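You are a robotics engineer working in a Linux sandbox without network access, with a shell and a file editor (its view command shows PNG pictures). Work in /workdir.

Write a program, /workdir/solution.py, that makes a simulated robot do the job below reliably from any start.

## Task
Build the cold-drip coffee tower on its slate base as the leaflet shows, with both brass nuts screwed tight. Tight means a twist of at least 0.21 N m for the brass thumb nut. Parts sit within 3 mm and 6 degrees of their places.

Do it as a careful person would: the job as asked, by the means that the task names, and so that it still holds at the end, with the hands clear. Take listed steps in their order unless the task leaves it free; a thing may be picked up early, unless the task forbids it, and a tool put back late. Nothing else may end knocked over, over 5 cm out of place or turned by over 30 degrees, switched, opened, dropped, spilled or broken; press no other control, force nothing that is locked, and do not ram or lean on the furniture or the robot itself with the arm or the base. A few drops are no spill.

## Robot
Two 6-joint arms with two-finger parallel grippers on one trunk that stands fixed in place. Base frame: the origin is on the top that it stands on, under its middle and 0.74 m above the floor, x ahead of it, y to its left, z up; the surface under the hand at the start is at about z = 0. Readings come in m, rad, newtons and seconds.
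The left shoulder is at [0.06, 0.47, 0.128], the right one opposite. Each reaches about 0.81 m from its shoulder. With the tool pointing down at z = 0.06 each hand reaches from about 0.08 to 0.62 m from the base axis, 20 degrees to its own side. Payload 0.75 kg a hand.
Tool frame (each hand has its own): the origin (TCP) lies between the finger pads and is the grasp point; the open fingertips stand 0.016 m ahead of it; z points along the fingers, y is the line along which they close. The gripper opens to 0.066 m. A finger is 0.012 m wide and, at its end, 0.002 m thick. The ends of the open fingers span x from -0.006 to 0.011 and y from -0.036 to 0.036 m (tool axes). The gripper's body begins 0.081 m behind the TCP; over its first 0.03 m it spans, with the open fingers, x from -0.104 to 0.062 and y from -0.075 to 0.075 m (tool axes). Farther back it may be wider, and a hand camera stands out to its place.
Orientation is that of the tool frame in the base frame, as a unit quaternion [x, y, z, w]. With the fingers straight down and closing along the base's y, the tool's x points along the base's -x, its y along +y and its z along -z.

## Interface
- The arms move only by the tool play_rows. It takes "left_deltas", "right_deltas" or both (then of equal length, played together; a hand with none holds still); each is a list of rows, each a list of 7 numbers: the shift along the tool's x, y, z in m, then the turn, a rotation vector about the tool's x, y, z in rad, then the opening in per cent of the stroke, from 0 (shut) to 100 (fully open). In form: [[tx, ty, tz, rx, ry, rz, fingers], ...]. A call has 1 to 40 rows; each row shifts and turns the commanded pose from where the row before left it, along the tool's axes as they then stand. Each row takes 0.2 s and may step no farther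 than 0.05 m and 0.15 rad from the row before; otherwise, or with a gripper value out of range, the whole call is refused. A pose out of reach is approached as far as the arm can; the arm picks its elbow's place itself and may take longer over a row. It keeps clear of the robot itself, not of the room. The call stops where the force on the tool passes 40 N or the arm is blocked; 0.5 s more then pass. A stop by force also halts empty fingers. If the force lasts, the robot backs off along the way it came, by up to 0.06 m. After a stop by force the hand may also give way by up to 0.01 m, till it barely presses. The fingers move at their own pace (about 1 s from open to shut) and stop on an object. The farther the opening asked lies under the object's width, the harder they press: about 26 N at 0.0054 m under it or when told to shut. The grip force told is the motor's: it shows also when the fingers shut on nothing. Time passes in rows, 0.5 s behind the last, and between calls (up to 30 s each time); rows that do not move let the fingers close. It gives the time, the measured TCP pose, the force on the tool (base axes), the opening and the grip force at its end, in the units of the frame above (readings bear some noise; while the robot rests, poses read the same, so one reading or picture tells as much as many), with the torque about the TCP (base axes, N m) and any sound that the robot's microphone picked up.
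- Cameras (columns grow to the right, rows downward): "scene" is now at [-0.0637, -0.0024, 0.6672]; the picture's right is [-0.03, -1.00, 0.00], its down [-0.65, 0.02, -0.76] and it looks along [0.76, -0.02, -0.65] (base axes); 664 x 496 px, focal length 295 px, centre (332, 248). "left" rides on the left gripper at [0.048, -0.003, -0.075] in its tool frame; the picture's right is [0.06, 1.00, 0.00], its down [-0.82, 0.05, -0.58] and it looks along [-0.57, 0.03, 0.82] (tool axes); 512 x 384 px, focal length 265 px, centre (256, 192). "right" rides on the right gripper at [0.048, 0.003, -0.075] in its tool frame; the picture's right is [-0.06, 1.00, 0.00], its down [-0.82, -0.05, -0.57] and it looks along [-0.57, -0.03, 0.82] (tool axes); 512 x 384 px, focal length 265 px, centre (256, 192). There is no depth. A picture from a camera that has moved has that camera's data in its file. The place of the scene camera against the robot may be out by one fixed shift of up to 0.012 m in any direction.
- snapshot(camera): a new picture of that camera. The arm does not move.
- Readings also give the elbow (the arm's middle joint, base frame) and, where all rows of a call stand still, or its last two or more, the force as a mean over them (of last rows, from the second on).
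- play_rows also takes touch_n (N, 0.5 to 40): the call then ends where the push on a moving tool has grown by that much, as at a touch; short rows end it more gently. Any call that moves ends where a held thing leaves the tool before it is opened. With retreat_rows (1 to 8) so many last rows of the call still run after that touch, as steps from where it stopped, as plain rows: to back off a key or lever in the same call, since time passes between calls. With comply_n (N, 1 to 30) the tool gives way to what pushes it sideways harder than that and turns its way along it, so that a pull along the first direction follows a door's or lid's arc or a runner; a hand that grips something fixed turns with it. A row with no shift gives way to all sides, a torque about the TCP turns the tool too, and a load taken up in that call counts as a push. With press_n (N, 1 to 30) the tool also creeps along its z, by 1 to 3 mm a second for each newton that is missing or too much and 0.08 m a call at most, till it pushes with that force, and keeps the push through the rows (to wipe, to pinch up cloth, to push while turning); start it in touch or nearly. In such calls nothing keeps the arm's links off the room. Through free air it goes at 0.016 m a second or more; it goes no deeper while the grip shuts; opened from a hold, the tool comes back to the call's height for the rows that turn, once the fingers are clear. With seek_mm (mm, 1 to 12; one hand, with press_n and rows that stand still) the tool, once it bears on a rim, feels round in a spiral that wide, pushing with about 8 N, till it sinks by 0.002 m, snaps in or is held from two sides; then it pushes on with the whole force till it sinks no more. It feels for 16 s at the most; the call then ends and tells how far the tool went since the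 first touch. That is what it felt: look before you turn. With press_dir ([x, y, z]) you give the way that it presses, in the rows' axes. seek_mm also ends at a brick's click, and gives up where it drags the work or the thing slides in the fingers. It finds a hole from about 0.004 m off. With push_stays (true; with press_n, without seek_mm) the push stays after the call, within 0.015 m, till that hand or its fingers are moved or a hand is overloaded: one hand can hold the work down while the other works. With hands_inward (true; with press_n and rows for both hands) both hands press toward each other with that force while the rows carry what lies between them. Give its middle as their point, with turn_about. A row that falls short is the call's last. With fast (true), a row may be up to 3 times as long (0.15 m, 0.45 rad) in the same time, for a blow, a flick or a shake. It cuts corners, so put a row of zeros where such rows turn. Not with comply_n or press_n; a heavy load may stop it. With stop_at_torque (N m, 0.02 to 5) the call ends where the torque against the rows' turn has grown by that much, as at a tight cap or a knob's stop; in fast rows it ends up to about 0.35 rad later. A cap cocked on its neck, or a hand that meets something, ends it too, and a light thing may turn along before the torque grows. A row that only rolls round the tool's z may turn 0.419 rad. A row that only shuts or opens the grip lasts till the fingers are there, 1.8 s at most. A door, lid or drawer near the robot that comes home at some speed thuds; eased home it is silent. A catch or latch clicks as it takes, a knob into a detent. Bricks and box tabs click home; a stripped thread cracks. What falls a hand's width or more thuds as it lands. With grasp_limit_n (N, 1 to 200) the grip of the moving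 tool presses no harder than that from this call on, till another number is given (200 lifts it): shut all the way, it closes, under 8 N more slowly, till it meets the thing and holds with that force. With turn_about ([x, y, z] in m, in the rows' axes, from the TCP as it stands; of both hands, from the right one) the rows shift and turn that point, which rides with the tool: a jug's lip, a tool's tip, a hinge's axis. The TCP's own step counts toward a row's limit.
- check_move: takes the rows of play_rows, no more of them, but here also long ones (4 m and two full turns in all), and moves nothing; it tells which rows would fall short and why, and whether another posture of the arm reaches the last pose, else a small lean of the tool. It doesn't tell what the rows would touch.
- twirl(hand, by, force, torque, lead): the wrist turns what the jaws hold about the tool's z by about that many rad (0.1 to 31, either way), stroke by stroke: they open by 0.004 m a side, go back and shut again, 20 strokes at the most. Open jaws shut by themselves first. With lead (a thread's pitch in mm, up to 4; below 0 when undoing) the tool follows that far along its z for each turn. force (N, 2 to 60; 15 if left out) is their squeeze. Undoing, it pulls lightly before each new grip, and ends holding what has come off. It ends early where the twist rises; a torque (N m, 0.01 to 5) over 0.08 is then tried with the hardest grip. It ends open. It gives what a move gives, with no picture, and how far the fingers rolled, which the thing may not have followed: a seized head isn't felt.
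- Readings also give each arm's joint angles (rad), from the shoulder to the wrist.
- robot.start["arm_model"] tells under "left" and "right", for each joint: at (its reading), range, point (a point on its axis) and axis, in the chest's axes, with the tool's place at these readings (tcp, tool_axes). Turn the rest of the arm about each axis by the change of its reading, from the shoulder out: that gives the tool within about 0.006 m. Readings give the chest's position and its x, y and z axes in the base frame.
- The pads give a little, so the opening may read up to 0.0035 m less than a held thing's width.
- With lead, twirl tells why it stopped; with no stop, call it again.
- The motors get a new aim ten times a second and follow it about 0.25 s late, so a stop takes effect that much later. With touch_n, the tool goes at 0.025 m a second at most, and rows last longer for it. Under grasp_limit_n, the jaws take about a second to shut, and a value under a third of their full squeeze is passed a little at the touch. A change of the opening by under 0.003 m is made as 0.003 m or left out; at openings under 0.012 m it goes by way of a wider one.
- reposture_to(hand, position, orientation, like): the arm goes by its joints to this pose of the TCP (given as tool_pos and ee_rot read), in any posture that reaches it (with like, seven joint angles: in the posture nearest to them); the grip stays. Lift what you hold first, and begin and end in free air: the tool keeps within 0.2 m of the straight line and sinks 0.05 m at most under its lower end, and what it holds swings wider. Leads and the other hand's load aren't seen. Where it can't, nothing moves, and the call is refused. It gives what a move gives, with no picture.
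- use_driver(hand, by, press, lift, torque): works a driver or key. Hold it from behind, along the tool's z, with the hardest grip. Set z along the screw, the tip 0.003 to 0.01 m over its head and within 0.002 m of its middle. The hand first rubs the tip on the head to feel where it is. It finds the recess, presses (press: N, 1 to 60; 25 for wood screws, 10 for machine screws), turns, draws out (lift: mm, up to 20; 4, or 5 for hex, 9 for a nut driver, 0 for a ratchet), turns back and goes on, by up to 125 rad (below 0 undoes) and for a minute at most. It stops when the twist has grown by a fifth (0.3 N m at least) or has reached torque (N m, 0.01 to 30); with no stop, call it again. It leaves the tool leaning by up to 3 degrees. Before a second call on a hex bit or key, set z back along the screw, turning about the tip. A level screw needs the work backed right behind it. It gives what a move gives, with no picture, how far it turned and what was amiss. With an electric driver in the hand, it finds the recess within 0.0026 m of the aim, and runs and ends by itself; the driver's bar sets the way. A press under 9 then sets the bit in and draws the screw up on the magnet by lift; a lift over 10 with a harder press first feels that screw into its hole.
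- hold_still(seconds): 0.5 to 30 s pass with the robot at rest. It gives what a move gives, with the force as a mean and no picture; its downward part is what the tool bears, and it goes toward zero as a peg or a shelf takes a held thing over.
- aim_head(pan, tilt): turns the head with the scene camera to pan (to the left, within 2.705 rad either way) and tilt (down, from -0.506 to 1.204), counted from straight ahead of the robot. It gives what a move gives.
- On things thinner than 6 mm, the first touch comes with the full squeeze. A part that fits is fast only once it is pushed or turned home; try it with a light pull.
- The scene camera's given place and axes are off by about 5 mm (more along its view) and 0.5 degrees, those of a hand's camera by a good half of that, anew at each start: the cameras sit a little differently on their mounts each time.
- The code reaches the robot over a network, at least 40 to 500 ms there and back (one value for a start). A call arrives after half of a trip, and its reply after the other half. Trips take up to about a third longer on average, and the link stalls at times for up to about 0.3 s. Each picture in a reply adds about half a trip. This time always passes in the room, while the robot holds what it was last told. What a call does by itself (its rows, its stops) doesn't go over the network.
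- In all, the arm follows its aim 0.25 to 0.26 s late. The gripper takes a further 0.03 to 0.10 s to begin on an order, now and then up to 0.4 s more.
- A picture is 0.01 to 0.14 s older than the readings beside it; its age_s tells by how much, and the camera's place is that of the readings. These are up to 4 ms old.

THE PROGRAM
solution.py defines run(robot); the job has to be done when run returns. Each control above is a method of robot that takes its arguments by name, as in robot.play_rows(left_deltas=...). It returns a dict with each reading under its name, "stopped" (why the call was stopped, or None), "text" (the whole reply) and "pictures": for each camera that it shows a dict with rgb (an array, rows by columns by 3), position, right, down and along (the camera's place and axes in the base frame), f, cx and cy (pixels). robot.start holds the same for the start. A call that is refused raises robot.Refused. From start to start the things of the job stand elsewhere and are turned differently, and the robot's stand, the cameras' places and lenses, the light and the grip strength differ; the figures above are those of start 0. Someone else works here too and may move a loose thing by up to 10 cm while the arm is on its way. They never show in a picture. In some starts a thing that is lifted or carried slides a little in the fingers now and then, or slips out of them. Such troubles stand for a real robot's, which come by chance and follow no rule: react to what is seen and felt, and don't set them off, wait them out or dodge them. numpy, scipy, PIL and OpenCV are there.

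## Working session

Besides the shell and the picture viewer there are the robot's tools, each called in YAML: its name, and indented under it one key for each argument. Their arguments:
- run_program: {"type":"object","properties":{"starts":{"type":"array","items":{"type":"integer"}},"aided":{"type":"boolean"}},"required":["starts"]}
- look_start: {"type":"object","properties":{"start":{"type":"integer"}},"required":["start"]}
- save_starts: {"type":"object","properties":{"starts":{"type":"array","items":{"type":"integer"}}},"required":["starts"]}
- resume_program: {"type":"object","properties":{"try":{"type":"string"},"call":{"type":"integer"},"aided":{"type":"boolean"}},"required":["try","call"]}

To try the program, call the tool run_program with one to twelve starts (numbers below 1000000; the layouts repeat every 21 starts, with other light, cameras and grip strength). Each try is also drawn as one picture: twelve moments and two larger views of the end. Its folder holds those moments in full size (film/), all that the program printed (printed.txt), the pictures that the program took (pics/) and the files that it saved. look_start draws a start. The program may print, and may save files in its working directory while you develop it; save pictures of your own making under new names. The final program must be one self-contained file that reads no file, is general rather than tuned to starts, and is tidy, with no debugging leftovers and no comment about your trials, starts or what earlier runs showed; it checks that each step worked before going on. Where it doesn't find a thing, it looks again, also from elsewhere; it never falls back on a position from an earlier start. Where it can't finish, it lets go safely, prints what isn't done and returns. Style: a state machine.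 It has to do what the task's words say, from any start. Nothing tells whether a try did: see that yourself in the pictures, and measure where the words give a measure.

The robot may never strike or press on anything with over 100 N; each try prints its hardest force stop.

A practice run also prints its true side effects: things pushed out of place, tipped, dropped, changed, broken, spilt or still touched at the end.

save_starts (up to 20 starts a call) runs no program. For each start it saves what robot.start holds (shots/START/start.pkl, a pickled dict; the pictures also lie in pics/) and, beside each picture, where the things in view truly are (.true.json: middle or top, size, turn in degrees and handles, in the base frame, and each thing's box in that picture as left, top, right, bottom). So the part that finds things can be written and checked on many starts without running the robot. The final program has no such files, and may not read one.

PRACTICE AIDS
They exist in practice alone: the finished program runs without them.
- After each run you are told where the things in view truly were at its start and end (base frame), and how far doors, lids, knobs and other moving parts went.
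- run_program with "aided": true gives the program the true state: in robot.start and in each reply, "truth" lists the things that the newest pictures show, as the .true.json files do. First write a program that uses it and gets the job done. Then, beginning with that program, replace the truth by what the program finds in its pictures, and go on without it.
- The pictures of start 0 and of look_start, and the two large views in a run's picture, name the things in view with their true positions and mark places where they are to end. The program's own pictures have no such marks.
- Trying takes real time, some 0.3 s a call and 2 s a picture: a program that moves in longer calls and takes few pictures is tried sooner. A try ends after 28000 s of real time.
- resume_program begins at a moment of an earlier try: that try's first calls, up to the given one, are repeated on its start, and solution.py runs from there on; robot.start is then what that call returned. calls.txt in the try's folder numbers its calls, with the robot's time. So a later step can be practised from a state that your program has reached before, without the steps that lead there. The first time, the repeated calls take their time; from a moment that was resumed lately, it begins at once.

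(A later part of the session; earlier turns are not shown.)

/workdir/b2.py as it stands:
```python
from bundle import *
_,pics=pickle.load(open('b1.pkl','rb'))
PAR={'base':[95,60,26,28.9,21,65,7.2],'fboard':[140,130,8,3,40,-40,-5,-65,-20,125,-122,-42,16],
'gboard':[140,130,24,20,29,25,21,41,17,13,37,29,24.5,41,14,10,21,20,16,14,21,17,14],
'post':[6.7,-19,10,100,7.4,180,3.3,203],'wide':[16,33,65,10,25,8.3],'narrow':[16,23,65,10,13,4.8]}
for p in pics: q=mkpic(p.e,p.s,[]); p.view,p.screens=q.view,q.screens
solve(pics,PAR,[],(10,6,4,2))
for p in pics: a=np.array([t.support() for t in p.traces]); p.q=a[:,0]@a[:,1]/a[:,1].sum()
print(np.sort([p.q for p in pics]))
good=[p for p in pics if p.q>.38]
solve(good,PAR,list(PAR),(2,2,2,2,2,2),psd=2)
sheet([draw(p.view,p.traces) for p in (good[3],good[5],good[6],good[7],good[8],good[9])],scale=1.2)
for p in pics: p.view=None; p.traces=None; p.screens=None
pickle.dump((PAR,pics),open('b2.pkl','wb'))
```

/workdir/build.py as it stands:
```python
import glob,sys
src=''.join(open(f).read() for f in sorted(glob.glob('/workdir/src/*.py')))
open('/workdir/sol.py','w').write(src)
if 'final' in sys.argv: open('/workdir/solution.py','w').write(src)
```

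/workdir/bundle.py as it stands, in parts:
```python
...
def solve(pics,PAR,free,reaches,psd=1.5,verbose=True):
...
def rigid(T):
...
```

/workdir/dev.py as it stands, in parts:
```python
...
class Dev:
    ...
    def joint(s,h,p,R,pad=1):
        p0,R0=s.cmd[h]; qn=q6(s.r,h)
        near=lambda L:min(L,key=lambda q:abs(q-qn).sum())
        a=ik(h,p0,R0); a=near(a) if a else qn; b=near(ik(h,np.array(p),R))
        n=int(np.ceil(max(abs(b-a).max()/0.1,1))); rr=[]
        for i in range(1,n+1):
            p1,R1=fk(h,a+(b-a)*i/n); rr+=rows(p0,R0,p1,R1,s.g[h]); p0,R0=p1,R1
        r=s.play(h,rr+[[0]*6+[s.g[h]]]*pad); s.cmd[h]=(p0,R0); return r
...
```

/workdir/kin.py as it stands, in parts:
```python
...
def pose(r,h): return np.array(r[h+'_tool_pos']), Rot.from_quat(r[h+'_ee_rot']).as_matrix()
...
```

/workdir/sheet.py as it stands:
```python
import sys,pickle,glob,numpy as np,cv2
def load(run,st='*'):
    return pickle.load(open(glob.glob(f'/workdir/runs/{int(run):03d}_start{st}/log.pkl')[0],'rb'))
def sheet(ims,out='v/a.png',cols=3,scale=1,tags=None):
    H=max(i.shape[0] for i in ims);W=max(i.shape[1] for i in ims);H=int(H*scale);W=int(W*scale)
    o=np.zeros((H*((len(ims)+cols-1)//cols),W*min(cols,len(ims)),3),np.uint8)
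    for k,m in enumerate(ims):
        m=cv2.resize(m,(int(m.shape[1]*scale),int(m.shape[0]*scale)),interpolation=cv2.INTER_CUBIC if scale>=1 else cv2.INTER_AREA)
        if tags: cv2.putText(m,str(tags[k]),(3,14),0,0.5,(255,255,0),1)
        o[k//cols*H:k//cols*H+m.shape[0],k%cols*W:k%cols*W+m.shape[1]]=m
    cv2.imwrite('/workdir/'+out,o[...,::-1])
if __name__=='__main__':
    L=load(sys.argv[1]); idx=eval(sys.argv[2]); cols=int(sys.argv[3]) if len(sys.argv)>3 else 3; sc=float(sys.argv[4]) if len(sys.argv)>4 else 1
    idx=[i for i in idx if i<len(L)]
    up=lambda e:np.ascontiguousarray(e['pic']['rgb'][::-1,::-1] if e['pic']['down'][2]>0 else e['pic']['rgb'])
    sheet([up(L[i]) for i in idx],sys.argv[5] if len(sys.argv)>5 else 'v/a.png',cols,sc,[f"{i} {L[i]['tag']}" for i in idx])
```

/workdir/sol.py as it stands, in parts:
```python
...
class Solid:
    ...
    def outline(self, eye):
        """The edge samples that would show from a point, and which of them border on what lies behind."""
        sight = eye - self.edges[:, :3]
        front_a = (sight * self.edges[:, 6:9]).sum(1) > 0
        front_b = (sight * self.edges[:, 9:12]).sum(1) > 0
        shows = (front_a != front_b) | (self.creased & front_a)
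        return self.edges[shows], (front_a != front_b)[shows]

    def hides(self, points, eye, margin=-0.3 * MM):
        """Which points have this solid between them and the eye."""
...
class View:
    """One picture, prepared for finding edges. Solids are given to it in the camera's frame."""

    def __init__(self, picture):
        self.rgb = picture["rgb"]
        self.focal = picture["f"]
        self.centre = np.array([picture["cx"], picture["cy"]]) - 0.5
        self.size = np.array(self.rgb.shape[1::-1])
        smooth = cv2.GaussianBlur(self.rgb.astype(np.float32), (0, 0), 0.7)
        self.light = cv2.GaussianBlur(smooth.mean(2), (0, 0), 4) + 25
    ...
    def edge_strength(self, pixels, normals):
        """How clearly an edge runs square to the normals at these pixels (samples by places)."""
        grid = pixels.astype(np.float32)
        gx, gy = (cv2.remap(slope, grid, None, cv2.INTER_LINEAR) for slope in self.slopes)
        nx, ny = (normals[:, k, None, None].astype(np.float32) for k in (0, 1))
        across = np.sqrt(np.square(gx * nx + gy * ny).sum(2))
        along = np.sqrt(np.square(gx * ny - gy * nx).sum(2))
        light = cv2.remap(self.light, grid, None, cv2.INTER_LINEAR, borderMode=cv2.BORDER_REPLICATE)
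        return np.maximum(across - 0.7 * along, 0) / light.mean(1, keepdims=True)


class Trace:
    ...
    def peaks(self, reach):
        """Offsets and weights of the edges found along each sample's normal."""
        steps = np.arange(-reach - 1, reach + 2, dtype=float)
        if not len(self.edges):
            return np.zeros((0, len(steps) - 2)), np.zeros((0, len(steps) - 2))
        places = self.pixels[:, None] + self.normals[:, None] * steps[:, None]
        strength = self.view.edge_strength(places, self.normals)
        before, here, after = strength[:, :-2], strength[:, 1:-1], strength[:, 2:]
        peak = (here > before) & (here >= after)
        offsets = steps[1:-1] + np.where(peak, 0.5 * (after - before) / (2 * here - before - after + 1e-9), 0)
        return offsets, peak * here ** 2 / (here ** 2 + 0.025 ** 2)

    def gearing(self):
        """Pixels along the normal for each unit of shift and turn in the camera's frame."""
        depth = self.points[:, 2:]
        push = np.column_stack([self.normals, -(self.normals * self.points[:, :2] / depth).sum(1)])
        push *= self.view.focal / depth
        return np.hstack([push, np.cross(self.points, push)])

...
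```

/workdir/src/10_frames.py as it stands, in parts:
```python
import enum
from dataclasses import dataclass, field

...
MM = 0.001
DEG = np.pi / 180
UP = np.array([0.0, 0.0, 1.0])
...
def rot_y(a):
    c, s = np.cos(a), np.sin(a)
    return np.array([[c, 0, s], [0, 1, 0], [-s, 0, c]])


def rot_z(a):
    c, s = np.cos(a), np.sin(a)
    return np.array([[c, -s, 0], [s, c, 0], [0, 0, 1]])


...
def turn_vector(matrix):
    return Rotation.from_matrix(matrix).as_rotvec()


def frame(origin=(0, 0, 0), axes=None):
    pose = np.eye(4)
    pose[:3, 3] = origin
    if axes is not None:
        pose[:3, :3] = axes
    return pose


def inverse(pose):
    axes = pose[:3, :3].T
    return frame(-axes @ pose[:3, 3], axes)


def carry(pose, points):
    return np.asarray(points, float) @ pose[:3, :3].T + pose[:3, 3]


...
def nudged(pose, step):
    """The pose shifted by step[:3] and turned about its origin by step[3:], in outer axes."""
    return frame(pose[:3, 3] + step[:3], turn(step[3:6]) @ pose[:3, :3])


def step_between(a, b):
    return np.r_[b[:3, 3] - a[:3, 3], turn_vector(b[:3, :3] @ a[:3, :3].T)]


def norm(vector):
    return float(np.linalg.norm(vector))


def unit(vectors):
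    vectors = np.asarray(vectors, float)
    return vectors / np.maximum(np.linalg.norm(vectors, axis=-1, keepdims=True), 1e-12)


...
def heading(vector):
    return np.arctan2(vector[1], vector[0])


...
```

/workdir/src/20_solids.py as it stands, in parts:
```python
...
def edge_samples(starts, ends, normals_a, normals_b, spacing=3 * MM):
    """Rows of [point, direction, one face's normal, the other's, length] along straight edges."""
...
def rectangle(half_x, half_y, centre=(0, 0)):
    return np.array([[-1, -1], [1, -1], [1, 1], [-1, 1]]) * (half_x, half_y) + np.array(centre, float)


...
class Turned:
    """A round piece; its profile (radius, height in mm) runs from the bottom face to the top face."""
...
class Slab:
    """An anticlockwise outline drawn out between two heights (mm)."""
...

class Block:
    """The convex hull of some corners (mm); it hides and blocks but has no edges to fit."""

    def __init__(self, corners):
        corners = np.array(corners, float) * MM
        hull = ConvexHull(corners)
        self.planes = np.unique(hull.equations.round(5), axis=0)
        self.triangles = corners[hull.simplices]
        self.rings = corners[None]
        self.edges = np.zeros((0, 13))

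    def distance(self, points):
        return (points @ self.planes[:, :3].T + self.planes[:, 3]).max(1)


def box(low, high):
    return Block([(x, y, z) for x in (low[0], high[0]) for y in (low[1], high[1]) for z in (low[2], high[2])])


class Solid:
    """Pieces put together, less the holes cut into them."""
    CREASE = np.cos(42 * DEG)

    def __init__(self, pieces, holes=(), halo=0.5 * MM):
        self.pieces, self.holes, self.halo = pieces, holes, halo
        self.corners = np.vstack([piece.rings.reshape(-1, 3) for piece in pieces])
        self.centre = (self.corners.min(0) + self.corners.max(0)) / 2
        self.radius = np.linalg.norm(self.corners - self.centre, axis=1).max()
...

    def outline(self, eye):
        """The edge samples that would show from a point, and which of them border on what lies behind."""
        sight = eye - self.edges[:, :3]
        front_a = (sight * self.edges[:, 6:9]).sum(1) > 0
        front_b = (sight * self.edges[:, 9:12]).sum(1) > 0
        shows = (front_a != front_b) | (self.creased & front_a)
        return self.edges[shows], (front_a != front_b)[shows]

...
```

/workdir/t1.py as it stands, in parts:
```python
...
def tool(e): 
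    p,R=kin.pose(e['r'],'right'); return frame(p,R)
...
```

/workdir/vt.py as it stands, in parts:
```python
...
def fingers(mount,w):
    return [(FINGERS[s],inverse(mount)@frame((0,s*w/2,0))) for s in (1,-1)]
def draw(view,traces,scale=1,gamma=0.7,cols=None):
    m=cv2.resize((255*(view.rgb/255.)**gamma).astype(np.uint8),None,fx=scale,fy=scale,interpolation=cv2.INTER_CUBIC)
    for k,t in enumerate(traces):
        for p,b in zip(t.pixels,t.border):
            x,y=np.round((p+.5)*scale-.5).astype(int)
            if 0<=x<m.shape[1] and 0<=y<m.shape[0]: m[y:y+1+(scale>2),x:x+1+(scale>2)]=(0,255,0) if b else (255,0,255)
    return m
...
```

```bash
cd /workdir
df -h /workdir | tail -1; python3 - <<'E'
import pickle,numpy as np,kin
np.set_printoptions(precision=5,suppress=True)
d=pickle.load(open('/workdir/shots/3/start.pkl','rb'))
print({k:v for k,v in d.items() if k not in('pictures','text','arm_model')}); print(d['arm_model']['left']); print({k:v for k,v in d['pictures']['left'].items() if k!='rgb'})
for s in (0,19):
  rec=pickle.load(open(f'/workdir/runs/008_start{s}/rec.pkl','rb'))
  for h in kin.SH:
    E=[];F=[]
    for t,hh,c,r in rec:
        if hh==h: p,R=kin.fk(h,kin.q6(r,h)); P,RR=kin.pose(r,h); E.append(np.r_[P-p,R.T@(P-p),kin.Rot.from_matrix(R.T@RR).as_rotvec()]*1000)
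    print(np.mean(E,0).round(2),np.std(E,0).round(2))
E
```

```text
/dev/vda        252G  1.9G   80G   3% /
{'stopped': None, 'time_s': 0.0, 'left_tool_pos': [0.3587, 0.2131, 0.2197], 'left_ee_rot': [0.001, 1.0, 0.005, -0.006], 'left_force': [0.2, 0.0, -0.9], 'left_wrist_torque': [-0.05, -0.02, -0.03], 'left_gripper_width': 0.066, 'left_finger_force': 0.1, 'left_joint angles': [0.71, 0.127, 0.0, 1.44, 0.0, 1.592, 0.707], 'left_elbow': [0.1339, 0.4069, 0.4178], 'right_tool_pos': [0.3487, -0.0531, 0.2181], 'right_ee_rot': [-0.002, 1.0, -0.008, -0.005], 'right_force': [0.5, -0.7, -0.4], 'right_wrist_torque': [0.02, 0.01, -0.01], 'right_gripper_width': 0.066, 'right_finger_force': 0.2, 'right_joint angles': [0.965, 0.613, 0.0, 0.693, 0.0, 1.855, 0.96], 'right_elbow': [0.186, -0.288, 0.3388], 'chest position': [-0.0002, 0.0, 0.128], 'chest axes': [[1.0, 0.0001, 0.0], [-0.0001, 1.0, 0.0], [0.0, 0.0, 1.0]], 'head pan, tilt': [0.11, 0.946]}
{'at': [0.71035, 0.12706, 0.0, 1.43955, 0.0007, 1.59087, 0.70756], 'range': [[-3.05433, 3.05433], [-1.81514, 1.22173], [0.0, 0.0], [0.03491, 3.10669], [-3.05433, 3.05433], [-1.8326, 2.19911], [-3.05433, 3.05433]], 'point': [[0.06, 0.47, -0.048], [0.06, 0.47, 0.0], [0.06, 0.47, 0.0], [0.1336, 0.4067, 0.2901], [0.2852, 0.2763, 0.2909], [0.361, 0.2111, 0.2914], [0.3597, 0.2121, 0.1866]], 'axis': [[0.0, 0.0, -1.0], [0.6521, 0.7582, 0.0], [0.0, 0.0, 0.0], [0.6521, 0.7582, 0.0], [-0.7582, 0.652, -0.0043], [0.6521, 0.7582, -0.0007], [0.0124, -0.0098, 0.9999]], 'slides': [False, False, False, False, False, False, False], 'tcp': [0.3586, 0.213, 0.0916], 'tool_axes': [[-0.9999, 0.0018, 0.0116], [0.002, 1.0, 0.0097], [-0.0116, 0.0098, -0.9999]]}
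{'position': array([0.3112, 0.2086, 0.2963]), 'right': array([-0.0589,  0.9983,  0.0098]), 'down': array([0.823 , 0.043 , 0.5664]), 'along': array([ 0.5649,  0.0414, -0.8241]), 'f': 264.7, 'cx': 256.0, 'cy': 192.0, 'age_s': 0.036}
[ 0.06 -0.04  0.08 -0.06 -0.09 -0.07 -0.27 -1.1  -0.79] [0.33 0.31 0.44 0.3  0.37 0.4  1.14 1.24 0.99]
[ 0.09  0.04 -0.01 -0.12 -0.01  0.04 -0.29 -0.9   0.79] [0.29 0.3  0.41 0.33 0.33 0.34 1.01 1.3  1.03]
[ 0.05  0.    0.04 -0.14 -0.05 -0.02  0.1  -0.83 -0.61] [0.28 0.34 0.39 0.28 0.34 0.36 0.95 0.81 1.27]
[ 0.03  0.1   0.05 -0.11  0.06 -0.02  0.12 -1.02  1.02] [0.21 0.28 0.36 0.3  0.26 0.3  0.91 1.22 1.09]
```

```bash
cd /workdir && cat > src/15_kinematics.py <<'E'
# ---------------------------------------------------------------- arm kinematics (in the shoulder's frame)

SHOULDERS = {"left": np.array([0.06, 0.47, 0.128]), "right": np.array([0.06, -0.47, 0.128])}
JOINT_SIGNS = {"left": np.array([-1, 1, 1, -1, 1, -1]), "right": np.ones(6)}
UPPER_ARM = np.array([0.05955, 0, 0.3])
FOREARM = 0.3
HAND_LENGTH = 0.1997
# Narrower than the true ranges: the elbow and the wrist are kept from stretching straight.
JOINT_LOW = np.array([-1.75, -1.3, 0.42, -2.9, 0.22, -3.0])
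JOINT_HIGH = np.array([1.75, 1.19, 2.85, 2.9, 2.16, 3.0])


def link_frames(q):
    """The frames that turn with the six joints; the last one lies at the tool's point."""
    waist = rot_z(q[0])
    upper = waist @ rot_y(q[1])
    fore = upper @ rot_y(q[2])
    elbow = upper @ UPPER_ARM
    wrist = elbow + fore[:, 2] * FOREARM
    rolled = fore @ rot_z(q[3])
    bent = rolled @ rot_y(q[4])
    return [frame(axes=waist), frame(axes=upper), frame(elbow, fore), frame(wrist, rolled), frame(wrist, bent),
            frame(wrist + bent[:, 2] * HAND_LENGTH, bent @ rot_z(q[5]))]


def joint_twists(frames):
    """Columns of [shift of the origin, turn] for one radian of each joint."""
    axes = np.array([link[:3, axis] for link, axis in zip(frames, (2, 1, 1, 2, 1, 2))])
    return np.hstack([np.cross([link[:3, 3] for link in frames], axes), axes]).T


def joint_angles(pose):
    """The angles that give a tool pose with the elbow up, or None beyond the arm's length."""
    wrist = pose[:3, 3] - pose[:3, 2] * HAND_LENGTH
    upper, kink = norm(UPPER_ARM), np.arctan2(UPPER_ARM[0], UPPER_ARM[2])
    cosine = (wrist @ wrist - upper ** 2 - FOREARM ** 2) / (2 * upper * FOREARM)
    if abs(cosine) > 1:
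        return None
    bend, waist = np.arccos(cosine), heading(wrist)
    shoulder = (np.arctan2(np.hypot(*wrist[:2]), wrist[2]) - kink
                - np.arctan2(FOREARM * np.sin(bend), upper + FOREARM * cosine))
    rest = (rot_z(waist) @ rot_y(shoulder + bend + kink)).T @ pose[:3, :3]
    return np.array([waist, shoulder, bend + kink, heading(rest[:, 2]),
                     np.arccos(np.clip(rest[2, 2], -1, 1)), np.arctan2(rest[2, 1], -rest[2, 0])])


E
cat > src/30_fitting.py <<'E'
# ---------------------------------------------------------------- edges in pictures

class View:
    """One picture, prepared for finding edges. Solids are given to it in the camera's frame."""
    TONES = np.array([[0.33, 0.34, 0.33], [1.3, -1.3, 0], [0.55, 0.55, -1.1]], np.float32)
    CLEAR_EDGE = 0.025

    def __init__(self, picture, camera):
        self.rgb, self.camera, self.screens = picture["rgb"], camera, []
        self.focal = picture["f"]
        self.centre = np.array([picture["cx"], picture["cy"]]) - 0.5
        self.size = np.array(self.rgb.shape[1::-1])
        smooth = cv2.GaussianBlur(self.rgb.astype(np.float32), (0, 0), 0.7)
        self.light = cv2.GaussianBlur(smooth.mean(2), (0, 0), 4) + 25
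        self.slopes = [cv2.Sobel(smooth @ self.TONES.T, cv2.CV_32F, dx, 1 - dx, scale=1 / 8) for dx in (1, 0)]

    def project(self, points):
        return points[..., :2] / np.maximum(points[..., 2:], 1e-3) * self.focal + self.centre

    def ray(self, pixels):
        flat = (np.asarray(pixels, float) - self.centre) / self.focal
        return unit(np.concatenate([flat, np.ones_like(flat[..., :1])], axis=-1))

    def contains(self, points, border=3):
        pixels = self.project(points)
        return (points[:, 2] > 0.015) & (pixels > border).all(1) & (pixels < self.size - 1 - border).all(1)

    @staticmethod
    def squareness(gx, gy, nx, ny):
        across = np.sqrt(np.square(gx * nx + gy * ny).sum(2))
        along = np.sqrt(np.square(gx * ny - gy * nx).sum(2))
        return np.maximum(across - 0.7 * along, 0)

    def edge_strength(self, pixels, normals):
        """How clearly an edge runs square to the normals at these pixels (samples by places)."""
        grid = pixels.astype(np.float32)
        gx, gy = (cv2.remap(slope, grid, None, cv2.INTER_LINEAR) for slope in self.slopes)
        nx, ny = (normals[:, k, None, None].astype(np.float32) for k in (0, 1))
        light = cv2.remap(self.light, grid, None, cv2.INTER_LINEAR, borderMode=cv2.BORDER_REPLICATE)
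        return self.squareness(gx, gy, nx, ny) / light.mean(1, keepdims=True)

    @cached_property
    def edge_maps(self):
        """For eight directions of the normal, how clear an edge lies near each pixel."""
        maps = []
        for angle in np.arange(8, dtype=np.float32) * np.float32(np.pi / 8):
            strength = np.square(self.squareness(*self.slopes, np.cos(angle), np.sin(angle)) / self.light)
            clear = cv2.dilate(strength / (strength + self.CLEAR_EDGE ** 2), np.ones((3, 3), np.uint8))
            maps.append((cv2.GaussianBlur(clear, (0, 0), 1) * 255).astype(np.uint8))
        return np.pad(maps, ((0, 0), (SLIDE_LIMIT, SLIDE_LIMIT), (SLIDE_LIMIT, SLIDE_LIMIT)))

    def best_slide(self, pixels, normals, lengths, reach):
        """The shift, up to reach pixels, that lays most of these edge samples on edges, and that share."""
        reach = int(min(reach, SLIDE_LIMIT))
        corners = np.round(np.clip(pixels, 0, self.size - 1)).astype(int) + SLIDE_LIMIT - reach
        directions = np.round(np.arctan2(normals[:, 1], normals[:, 0]) / (np.pi / 8)).astype(int) % 8
        side = 2 * reach + 1
        scores = np.zeros((side, side), np.float32)
        for (col, row), direction, length in zip(corners, directions, lengths.astype(np.float32)):
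            scores += self.edge_maps[direction, row:row + side, col:col + side] * length
        span = np.square(np.arange(-reach, reach + 1) / reach)
        scores = (scores + 1) * (1 - 0.05 * np.add.outer(span, span))
        row, col = np.unravel_index(scores.argmax(), scores.shape)
        return np.array([col, row]) - reach, scores[row, col] / 255 / (lengths.sum() + 10)


SLIDE_LIMIT = 48


def unhidden(points, screens):
    """Indices of the points (camera's frame) that none of the screens (solid, pose) stands before."""
    keep = np.arange(len(points))
    for solid, pose in screens:
        back = inverse(pose)
        keep = keep[~solid.hides(carry(back, points[keep]), back[:3, 3], solid.halo)]
    return keep


class Trace:
    """The edges of a solid that show in a view."""

    def __init__(self, view, solid, pose, screens=()):
        self.view = view
        eye = inverse(pose)[:3, 3]
        edges, border = solid.outline(eye)
        points = carry(pose, edges[:, :3])
        keep = np.flatnonzero(view.contains(points))
        keep = keep[~solid.hides(edges[keep, :3], eye)]
        keep = keep[unhidden(points[keep], screens)]
        self.edges, self.border = edges[keep], border[keep]
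        self.place(pose)

    def place(self, pose):
        self.points = carry(pose, self.edges[:, :3])
        self.pixels = self.view.project(self.points)
        reach = self.edges[:, 3:6] @ pose[:3, :3].T * self.edges[:, 12:]
        run = self.view.project(self.points + reach) - self.pixels
        self.lengths = np.minimum(np.linalg.norm(run, axis=1), 8) * np.where(self.border, 1, 0.6)
        self.normals = unit(run)[:, ::-1] * (1, -1)

    def peaks(self, reach):
        """Offsets and weights of the edges found along each sample's normal."""
        steps = np.arange(-reach - 1, reach + 2, dtype=float)
        if not len(self.edges):
            return np.zeros((0, len(steps) - 2)), np.zeros((0, len(steps) - 2))
        places = self.pixels[:, None] + self.normals[:, None] * steps[:, None]
        strength = self.view.edge_strength(places, self.normals)
        before, here, after = strength[:, :-2], strength[:, 1:-1], strength[:, 2:]
        peak = (here > before) & (here >= after)
        offsets = steps[1:-1] + np.where(peak, 0.5 * (after - before) / (2 * here - before - after + 1e-9), 0)
        return offsets, peak * here ** 2 / (here ** 2 + View.CLEAR_EDGE ** 2)

    def gearing(self):
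        """Pixels along the normal for each unit of shift and turn in the camera's frame."""
        depth = self.points[:, 2:]
        push = np.column_stack([self.normals, -(self.normals * self.points[:, :2] / depth).sum(1)])
        push *= self.view.focal / depth
        return np.hstack([push, np.cross(self.points, push)])

    @property
    def length(self):
        return float(self.lengths.sum())

    @cached_property
    def support(self):
        """The share of the traced length that has an edge on it."""
        offsets, weights = self.peaks(2)
        found = (weights * np.exp(-0.5 * (offsets / 1.1) ** 2)).max(1, initial=0)
        return float(found @ self.lengths / (self.length + 5))


E
cat > src/35_scene.py <<'E'
# ---------------------------------------------------------------- the scene: a Kalman filter over a tree of frames

def spread(shift, tilt):
    """Standard deviations of six unknowns from millimetres and degrees (one value or three each)."""
    return np.r_[np.ones(3) * shift * MM, np.ones(3) * tilt * DEG]


def adjoint(axes, origin):
    """Takes a shift and a turn about origin, given in these axes, to a twist about the outer origin."""
    matrix = np.zeros((6, 6))
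    matrix[:3, :3] = matrix[3:, 3:] = axes
    matrix[:3, 3:] = np.cross(origin, axes.T).T
    return matrix


class Body:
    """A frame that hangs on a parent. With a slot, six unknowns shift and turn it in the parent's axes."""

    def __init__(self, parent=None, local=None, solid=None):
        self.parent, self.solid, self.slot = parent, solid, None
        self.local = np.eye(4) if local is None else local

    @property
    def outer(self):
        return np.eye(4) if self.parent is None else self.parent.pose

    @property
    def pose(self):
        return self.outer @ self.local

    @property
    def centre(self):
        return carry(self.pose, self.solid.centre)

    def lineage(self):
        return [self] + (self.parent.lineage() if self.parent else [])

    def twists(self):
        return adjoint(self.outer[:3, :3], self.pose[:3, 3])

    def correct(self, step):
        self.local = nudged(self.local, step)


class Linkage(Body):
    """An arm's joints. Its unknowns (local) are what the true angles have over the read ones."""

    def __init__(self, parent):
        super().__init__(parent, np.zeros(6))
        self.angles = np.zeros(6)

    def frames(self, angles):
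        outer = self.outer
        return [outer @ link for link in link_frames(angles + self.local)]

    @property
    def pose(self):
        return self.frames(self.angles)[-1]

    def twists(self):
        return joint_twists(self.frames(self.angles))

    def correct(self, step):
        self.local = self.local + step


class Scene:
    """All bodies with unknowns and their joint covariance; pictures pull them into place."""
    SHARP = 0.7

    def __init__(self):
        self.bodies = []
        self.covariance = np.zeros((0, 0))

    def add(self, body, doubt):
        body.slot = np.arange(6) + len(self.covariance)
        self.bodies.append(body)
        self.covariance = np.pad(self.covariance, (0, 6))
        self.loosen(body, doubt)
        return body

    def loosen(self, body, doubt):
        self.covariance[body.slot, body.slot] += np.square(doubt)

    def put(self, body, parent, pose, doubt):
        """Hangs a body on a parent at this pose and forgets what was known about it."""
        body.parent = parent
        body.local = inverse(body.outer) @ pose
        self.covariance[body.slot] = 0
        self.covariance[:, body.slot] = 0
        self.loosen(body, doubt)

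    def memory(self):
        return [(body.parent, body.local) for body in self.bodies], self.covariance.copy()

    def recall(self, memory):
        for body, (parent, local) in zip(self.bodies, memory[0]):
            body.parent, body.local = parent, local
        self.covariance = memory[1].copy()

    @staticmethod
    def traces(views, bodies, others=()):
        """For each view and body, the edges that show past the view's screens and all the other bodies."""
        poses = {body: body.pose for body in (*bodies, *others)}
        found = {}
        for view in views:
            back = inverse(view.camera.pose)
            placed = {body: back @ pose for body, pose in poses.items()}
            centres = np.array([carry(pose, body.solid.centre) for body, pose in placed.items()])
            ranges, radii = np.linalg.norm(centres, axis=1), np.array([body.solid.radius for body in placed])
            widths = np.where(radii < ranges, np.arcsin(np.minimum(radii / ranges, 1)), np.pi)
            for k, body in enumerate(bodies):
                apart = np.arccos(np.clip(unit(centres) @ unit(centres[k]), -1, 1))
                before = (apart < widths + widths[k]) & (ranges - radii < ranges[k] + radii[k])
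                screens = [(other.solid, pose) for (other, pose), near in zip(placed.items(), before)
                           if near and other is not body]
                found[view, body] = Trace(view, body.solid, placed[body], view.screens + screens)
        return found

    def gearing(self, traces):
        """The unknowns that move the traces, and the pixels that each moves each sample by."""
        chains = {(view, body): [(link, 1) for link in body.lineage()] + [(link, -1) for link in view.camera.lineage()]
                  for view, body in traces}
        used = {link for chain in chains.values() for link, _ in chain}
        twists = {link: link.twists() for link in self.bodies if link in used}
        backs = {view: inverse(view.camera.pose) for view in {view for view, _ in traces}}
        rows = []
        for (view, body), trace in traces.items():
            motion = np.zeros((6, len(self.covariance)))
            for link, sign in chains[view, body]:
                if link in twists:
                    motion[:, link.slot] += sign * twists[link]
            rows.append(trace.gearing() @ (adjoint(backs[view][:3, :3], backs[view][:3, 3]) @ motion))
        active = np.concatenate([link.slot for link in twists])
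        return active, np.vstack(rows)[:, active]

    def correct(self, step):
        for body in self.bodies:
            if step[body.slot].any():
                body.correct(step[body.slot])

    def fit(self, views, bodies, others=(), slide=0, rolls=(0,), reaches=(7, 4, 2)):
        """Lays the bodies' edges on the pictures' and returns the traces.

        With slide, each picture is first searched that many pixels round, at these rolls.
        """
        total = np.zeros(len(self.covariance))
        for reach in (0,) * bool(slide) + tuple(reaches):
            traces = self.traces(views, bodies, others)
            active, gearing = self.gearing(traces)
            prior = self.covariance[np.ix_(active, active)]
            lengths = np.concatenate([trace.lengths for trace in traces.values()])
            if reach:
                offsets, weights = map(np.vstack, zip(*(trace.peaks(reach + 2) for trace in traces.values())))
                doubt = np.sqrt(((gearing @ prior) * gearing).sum(1).clip(0) + self.SHARP ** 2)
                blurs = [np.minimum(doubt, blur) for blur in np.geomspace(reach / 2, max(reach / 5, self.SHARP), 5)]
            else:
                offsets, weights, blurs = self.slid(views, traces, slide, rolls)[:, None], 1.0, [lengths * 0 + 3]
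            change = np.zeros(len(active))
            for blur in blurs:
                miss = (offsets - (gearing @ change)[:, None]) / blur[:, None] * bool(reach)
                belief = weights * np.exp(-0.5 * miss ** 2)
                sure = belief.sum(1)
                targets = (belief * offsets).sum(1) / (sure + 1e-9) + gearing @ total[active]
                weighted = gearing.T * (sure / (sure + 0.2) * lengths / 10 / blur ** 2)
                information = weighted @ gearing
                system = np.eye(len(active)) + information @ prior
                pull = np.linalg.solve(system, weighted @ targets)
                change = prior @ pull - total[active]
            step = self.covariance[:, active] @ pull - total
            self.correct(step)
            total += step
        gained = self.covariance[:, active] @ np.linalg.solve(system, information) @ self.covariance[active]
        self.covariance -= (gained + gained.T) / 2
        for (view, body), trace in traces.items():
            trace.place(inverse(view.camera.pose) @ body.pose)
        return traces

    @staticmethod
    def slid(views, traces, reach, rolls):
        """Each sample's move along its normal under the best roll and shift of its whole picture."""
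        moves = []
        for view in views:
            own = [trace for (seen_in, _), trace in traces.items() if seen_in is view]
            pixels, normals = np.vstack([t.pixels for t in own]), np.vstack([t.normals for t in own])
            lengths = np.concatenate([t.lengths for t in own])
            middle = lengths @ pixels / (lengths.sum() + 1e-9)
            options = []
            for roll in rolls:
                spin = rot_z(roll * DEG)[:2, :2]
                rolled = (pixels - middle) @ spin + middle
                shift, score = view.best_slide(rolled, normals @ spin, lengths, reach)
                options.append((score, ((rolled + shift - pixels) * normals).sum(1)))
            moves.append(max(options, key=lambda option: option[0])[1])
        return np.concatenate(moves)


E
sed -i 's/^from dataclasses import dataclass, field/from dataclasses import dataclass\nfrom functools import cached_property/' src/10_frames.py
python3 -c "
from sheet import *
L=load(10,5);M=load(10,12)
up=lambda e:np.ascontiguousarray(e['pic']['rgb'][::-1,::-1] if e['pic']['down'][0]>0 else e['pic']['rgb'])
g=lambda m:(255*(m/255.)**.7).astype(np.uint8)
def c(s,i,x,y,r=70): return cv2.resize(g(load(10,s)[i]['pic']['rgb'][::-1,::-1][150+y-r:150+y+r,130+x-r:130+x+r]),(420,420),interpolation=cv2.INTER_CUBIC)
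sheet([c(18,9,128,130),c(12,10,125,105),c(3,10,122,135),c(12,13,118,145),c(11,9,122,116,35),c(17,11,130,125,45),c(5,9,130,132),c(17,12,128,115,45)],cols=4)"
```

```text
(no output)
```

View /workdir/v/a.png

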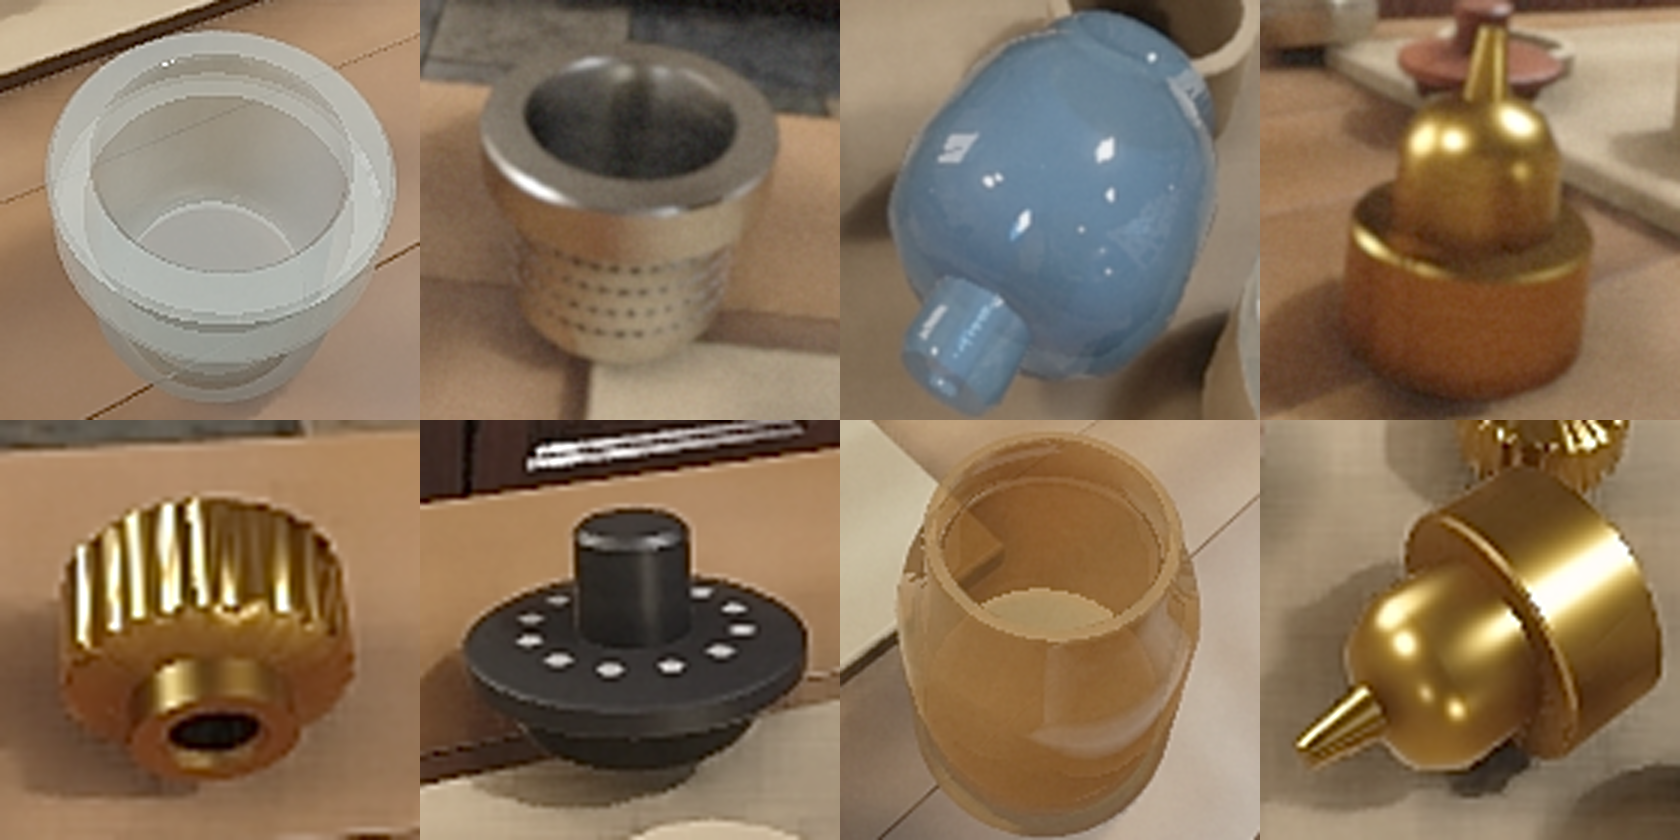

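```bash
cd /workdir && python3 - <<'E'
s=open('src/20_solids.py').read()
a=s.index('class Block:'); b=s.index('class Solid:')
s=s[:a]+'''class Block:
    """The convex hull of some corners (mm). Of its edges only the given lines are fitted."""

    def __init__(self, corners, lines=()):
        corners = np.array(corners, float) * MM
        self.planes = np.unique(ConvexHull(corners).equations.round(5), axis=0)
        self.rings = corners[None]
        starts, ends = np.reshape(lines, (-1, 2, 3)).transpose(1, 0, 2) * MM
        self.edges = edge_samples(starts, ends, starts * 0 + UP, starts * 0 - UP, 1.5 * MM)

    def distance(self, points):
        return (points @ self.planes[:, :3].T + self.planes[:, 3]).max(1)


def box(low, high):
    return Block([(x, y, z) for x in (low[0], high[0]) for y in (low[1], high[1]) for z in (low[2], high[2])])


'''+s[b:]
s=s.replace('''    def outline(self, eye):''','''    @cache
    def skin(self, spacing):
        """Points all over the surface, about that far apart."""
        low, high = self.corners.min(0) - spacing / 2, self.corners.max(0) + spacing / 2
        counts = np.ceil((high - low) / spacing).astype(int) + 1
        points = np.stack(np.meshgrid(*map(np.linspace, low, high, counts)), -1).reshape(-1, 3)
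        points = points[np.abs(self.distance(points) - 0.4 * spacing) < 0.6 * spacing]
        for _ in range(4):
            slope = [self.distance(points + nudge) - self.distance(points - nudge) for nudge in np.eye(3) * 0.5 * MM]
            points = points - unit(np.transpose(slope)) * self.distance(points)[:, None]
        return points

    def outline(self, eye):''')
open('src/20_solids.py','w').write(s)
E
sed -i 's/from functools import cached_property/from functools import cache, cached_property/' src/10_frames.py
cat > src/25_things.py <<'E'
# ---------------------------------------------------------------- the hand and the things (mm)

def finger(side):
    """One finger in the tool's frame with the jaws shut."""
    near_tip, far_tip, outer_tip = (8.3, 0, 15.8), (-1.5, 0, 15.9), (8.3, 1.55, 15.8)
    far_inner, near_outer = (-18.2, 4.67, -30), (15.3, 18, -20)
    corners = [near_tip, far_tip, outer_tip, (-1.5, 1.55, 15.9), far_inner, near_outer, (-14.4, 18, -20),
               (19, 5, -38), (19, 24, -38), (-26.9, 7, -55), (-26.9, 24, -55), (19, 7, -55), (19, 24, -55)]
    lines = [(near_tip, far_tip), (far_tip, far_inner), (outer_tip, near_outer)]
    flip = np.array([1, side, 1])
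    return Solid([Block(corners * flip, lines * flip), box(*(((-22, 7, -75), (25, 25, -36)) * flip))], halo=1.2 * MM)


def shelf(boss, middle, ends):
    cap, neck = np.linspace(-np.pi / 2, np.pi / 2, 17), np.arcsin(16 / boss)
    bulge = np.linspace(neck, np.pi - neck, 19)
    half = np.vstack([np.column_stack([POST_X + 16 * np.cos(cap), 16 * np.sin(cap)]),
                      np.column_stack([np.cos(bulge), np.sin(bulge)]) * boss])
    holes = [Turned([(r, 0.3), (r, 9.7)], (x, 0)) for x, r in ((0, middle), (-POST_X, ends), (POST_X, ends))]
    return Solid([Slab(np.vstack([half, -half]), 0.3, 9.7)], holes)


def ring_seat(x, y, outer, top):
    return Turned([(outer - 4, 8), (outer, 8), (outer, top), (outer - 4, top), (outer - 4, 8)], (x, y))


def turned(*profile):
    return Solid([Turned(profile)])


FINGERS = {side: finger(side) for side in (1, -1)}
GRIPPER = Solid([box((-25, -72, -100), (25, 72, -71)), box((-26, -26, -222), (26, 26, -100)),
                 box((-104, -23, -134), (-26, 23, -90)), box((38, -13, -92), (62, 13, -72))])

POST_X = 65.0
BASE = Solid([Slab(rectangle(94.8, 59.7), 0.2, 24.7)],
             [Turned([(28.7, 19.3), (28.7, 24.7)])]
             + [Slab(rectangle(7.4, 7.4, (x, 0)), 4, 24.7) for x in (-POST_X, POST_X)])
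FRAME_BOARD = Solid([Slab(rectangle(139.6, 129.5), 0, 7.8)]
                    + [Slab(rectangle(half, 3.8, centre), 7.8, 15.6) for half, centre in
                       ((72.5, (52, 42)), (72.5, (52, -42)), (40, (-81, -5)), (40, (-81, -65)))])
GLASS_BOARD = Solid([Slab(rectangle(139.6, 129.5), 0, 8)]
                    + [ring_seat(*seat) for seat in
                       ((-98, -5, 22, 28), (0, -5, 25.1, 40.8), (98, -5, 16.9, 37), (0, 85, 28.7, 40.7),
                        (98, 85, 14.1, 21.2), (-98, -90, 21.3, 16), (98, -90, 22, 14.6))])
LEAFLET = Solid([Block([(x, y, z) for x in (-210, 210) for y, z in ((-97, 0), (97, 0), (30, 265), (20, 265))])])

POST = Solid([Slab(rectangle(6.9, 6.9), -19, 0), Slab(rectangle(9.8, 9.8), 0, 99.5),
              Turned([(7.3, 99.5), (7.3, 179.5), (3.5, 179.5), (3.5, 201), (2, 203)])])
WIDE_SHELF = shelf(33, 25.2, 8.6)
NARROW_SHELF = shelf(23, 13.2, 5)
CARAFE = turned((26, 0), (28, 2), (28, 40), (26, 48), (22, 56), (22, 63), (19, 63), (19, 4))
FUNNEL = turned((8, 0), (17, 12), (17, 20), (26, 20), (26, 30), (22.5, 30), (3, 8))
BEAKER = turned((21, 0), (24, 4), (24, 34), (29, 34), (29, 46), (21.5, 46), (21.5, 4))
SIEVE = turned((17, 0), (20, 4), (20, 32), (25, 32), (25, 40), (17.5, 40), (17.5, 4))
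SPREADER = turned((14, 0), (16.5, 3), (16.5, 7), (22, 7), (22, 10), (7, 12), (7, 25))
NUT = turned((4, 10), (4, 0), (7.5, 0), (7.5, 5), (13.7, 5), (13.7, 17), (1, 18.5))
DRIPPER = turned((1.4, 0), (3.2, 10), (8, 12), (11, 15), (12, 19), (12, 28), (18, 28), (18, 44), (10.5, 44), (10.5, 30))
GLOBE = turned((8, 0), (9.5, 2), (9.5, 12), (20, 16), (26, 24), (28, 34), (28, 42), (26, 52), (21, 61), (21, 68), (18.5, 68), (18.5, 20))
STOPPER = turned((15, 0), (17.5, 3), (17.5, 6), (22, 6), (22, 9), (7, 13), (7, 25))


E
cat > src/40_arm.py <<'E'
# ---------------------------------------------------------------- one arm

FULL_OPEN = 66 * MM


def camera_pose(picture):
    left, _, right = np.linalg.svd(np.column_stack([picture["right"], picture["down"], picture["along"]]))
    return frame(picture["position"], left @ right)


class Arm:
    """Moves one hand in true coordinates. The scene learns how these differ from the readings.

    Friction leaves each joint short of its command, so commands lead by that much in the way it moves.
    """
    DRAG = np.array([2.5, 12.5, 6.0, 3.0, 3.0, 3.0]) / 1000
    LEVER = np.array([0.55, 0.55, 0.42, 0.2, 0.22, 0.12])

    def __init__(self, robot, side, scene):
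        self.robot, self.side, self.scene = robot, side, scene
        self.shoulder = scene.add(Body(None, frame(SHOULDERS[side])), spread(5, (0.4, 0.4, 0)))
        self.joints = scene.add(Linkage(self.shoulder), np.array([1.0, 0.6, 0.6, 3.5, 2.5, 3.5]) * DEG)
        self.tool = scene.add(Body(self.joints, solid=GRIPPER), spread(0, 0))
        self.fingers = {side: Body(self.tool, solid=solid) for side, solid in FINGERS.items()}
        self.read(robot.start)
        mount = inverse(self.pose) @ camera_pose(robot.start["pictures"][side])
        self.camera = scene.add(Body(self.tool, mount), spread(2.5, 0.25))
        self.lead = np.zeros(6)
        self.opening = FULL_OPEN

    def read(self, reply):
        self.reply = reply
        angles = np.delete(reply[self.side + "_joint angles"], 2) * JOINT_SIGNS[self.side]
        frames = link_frames(angles)
        twists, point = joint_twists(frames), frames[-1][:3, 3]
        gearing = twists[:3] + np.cross(twists[3:].T, point).T
        miss = reply[self.side + "_tool_pos"] - SHOULDERS[self.side] - point
        self.joints.angles = angles + gearing.T @ np.linalg.solve(gearing @ gearing.T + 0.01 * np.eye(3), miss)
        self.width = reply[self.side + "_gripper_width"]
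        for side, body in self.fingers.items():
            body.local = frame((0, side * self.width / 2, 0))

    @property
    def angles(self):
        return self.joints.angles

    @property
    def pose(self):
        return self.tool.pose

    def pose_at(self, angles):
        return self.joints.frames(angles)[-1] @ self.tool.local

    def solve(self, pose, spare=-0.03):
        """The joint readings that go with a true tool pose, or None without that much room to the limits."""
        angles = joint_angles(inverse(self.shoulder.local) @ pose @ inverse(self.tool.local))
        if angles is None:
            return None
        angles = angles - self.joints.local
        return angles if (angles > JOINT_LOW + spare).all() and (angles < JOINT_HIGH - spare).all() else None

    def straight(self, start, end, step):
        """Joint readings along a straight line, without its start; None where it leaves the arm's reach."""
        change = step_between(start, end)
        count = max(1, int(np.ceil(max(norm(change[:3]), 0.2 * norm(change[3:])) / step)))
        path = [self.solve(nudged(start, change * (k + 1) / count)) for k in range(count)]
        return None if any(angles is None for angles in path) else path

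    def play(self, rows, **options):
        """Plays rows and tells whether they all ran."""
        for first in range(0, len(rows), 40):
            self.read(self.robot.play_rows(**{self.side + "_deltas": rows[first:first + 40]}, **options))
            if self.reply["stopped"] or "out of reach" in self.reply["text"]:
                return False
        return True

    def rows_between(self, start, end):
        before, after = link_frames(start)[-1], link_frames(end)[-1]
        change = inverse(before) @ after
        shift, spin = change[:3, 3], turn_vector(change[:3, :3])
        if norm(shift) > 0.048 or norm(spin) > 0.145:
            middle = (start + end) / 2
            return self.rows_between(start, middle) + self.rows_between(middle, end)
        return [[*map(float, shift), *map(float, spin), float(100 * self.opening / FULL_OPEN)]]

    def follow(self, path, **options):
        """Goes through joint readings, one row each if they are close enough."""
        rows, last, command = [], self.angles, self.angles + self.lead
        for angles in path:
            moving = np.abs(angles - last) * self.LEVER > 0.15 * MM
            self.lead = np.where(moving, self.DRAG * np.sign(angles - last), self.lead)
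            last = np.where(moving, angles, last)
            rows += self.rows_between(command, last + self.lead)
            command = last + self.lead
        return self.play(rows + self.rows_between(command, command), **options)

    def grip(self, opening, **options):
        self.opening = min(opening, FULL_OPEN)
        self.play(self.rows_between(self.angles, self.angles) * 3, **options)

    def view(self):
        """A new picture. The hand's small stray from its calibration is unknown again."""
        reply = self.robot.snapshot(camera=self.side)
        self.scene.put(self.tool, self.joints, self.joints.pose, spread(0.35, 0.08))
        return View(reply["pictures"][self.side], self.camera)


E
python3 build.py; python3 -c "
from sheet import *
print(load(10,3)[2]['keys'])"
cat > replay.py <<'E'
# offline: calibrate on run-010 logs with truth-initialised things
from bundle import *
SOL={'base':BASE,'fboard':FRAME_BOARD,'gboard':GLASS_BOARD,'post':POST,'wide':WIDE_SHELF,'narrow':NARROW_SHELF,
 'carafe':CARAFE,'funnel':FUNNEL,'beaker':BEAKER,'sieve':SIEVE,'spreader':SPREADER,'nut':NUT,'dripper':DRIPPER,'globe':GLOBE,'stopper':STOPPER}
def kind_of(n):
    for k in ('stopper','carafe','funnel','beaker','sieve','spreader','nut','dripper','globe'):
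        if k in n: return k
class Fake:
    def __init__(s,st): s.start=st
    def snapshot(s,camera): return {**s.e['r'],'pictures':{camera:s.e['pic']}}
def calib(s,L=None,st=None,T=None,verbose=False):
    if L is None: st,T=pickle.load(open(f'runs/010_start{s}/start.pkl','rb')); L=load(10,s)
    rb=Fake(st); sc=Scene(); arms={h:Arm(rb,h,sc) for h in SHOULDERS}; B=[]; O=[]
    for t in rigid(T): b=sc.add(Body(None,t.pose,SOL[t.kind]),spread((.5,.5,0),(0,0,.4))); b.kind=t.kind; B.append(b)
    for t in T:
        k=kind_of(t['name'])
        if k: b=Body(None,frame(t['centre']-SOL[k].centre),SOL[k]); b.kind=k; b.t=t; O.append(b)
        if 'leaflet' in t['name']: b=Body(None,frame(np.array(t['centre'])*[1,1,0],rot_z(t['yaw']*DEG)),LEAFLET); b.kind='leaflet'; O.append(b)
    out=[]; n={'left':0,'right':0}
    for e in L:
        if e['cam']=='scene': continue
        rb.e=e; a=arms[e['cam']]; a.read(e['r']); v=a.view(); F=list(a.fingers.values()); k=n[a.side]; n[a.side]+=1
        if k==0: tf=sc.fit([v],F,slide=20,rolls=(0,),reaches=(10,6,4,2))
        p0=a.camera.pose
        tr=sc.fit([v],B+F*(k>0),O+F*(k==0),slide=(45,12,8,0)[min(k,3)],rolls=range(-12,13,2) if k==0 else (0,),reaches=(12,7,4,2) if k<3 else (7,4,2))
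        d=step_between(p0,a.camera.pose); ln=sum(t.length for t in tr.values())
        if verbose: print('%s%s %.2f d%.1f/%.1f|'%(a.side[0],'' if k else ' F%.2f'%min(t.support for t in tf.values()),sum(t.length*t.support for t in tr.values())/ln,norm(d[:3])*1e3,norm(d[3:])/DEG),end='')
        v.e=e; v.arm=a; v.angles=a.angles; v.tr=list(tr.values()); v.screens=[(f.solid,inverse(a.camera.pose)@f.pose) for f in F]; out.append(v)
    for v in out: v.camera=Body(None,v.arm.joints.frames(v.angles)[-1]@v.arm.camera.local)
    if verbose: print('\n   ',*[(a.joints.local/DEG).round(1) for a in arms.values()])
    return sc,arms,B,O,out
if __name__=='__main__':
    for s in (1,2,3,4,5,7,8,9,11,12,17,18):
        t=time.time(); sc,arms,B,O,V=calib(s,verbose=True)
    print(time.time()-t)
    sheet([draw(v,v.tr+list(sc.traces([v],O,B).values())) for v in V[:9]])
E
export OMP_NUM_THREADS=1; python3 replay.py
```

```text
['stopped', 'text', 'taken', 'truth', 'pictures']Traceback (most recent call last):
  File "/workdir/replay.py", line 2, in <module>
    from bundle import *
  File "/workdir/bundle.py", line 1, in <module>
    from vt import *
  File "/workdir/vt.py", line 39, in <module>
    W0=[(BASE,frame((.469,-.029,0),rot_z(146*DEG))),(BOARD,frame((.481,-.306,0),rot_z(93*DEG))),(BOARD,frame((.492,.249,0),rot_z(92*DEG)))]
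                                                     ^^^^^
NameError: name 'BOARD' is not defined
```

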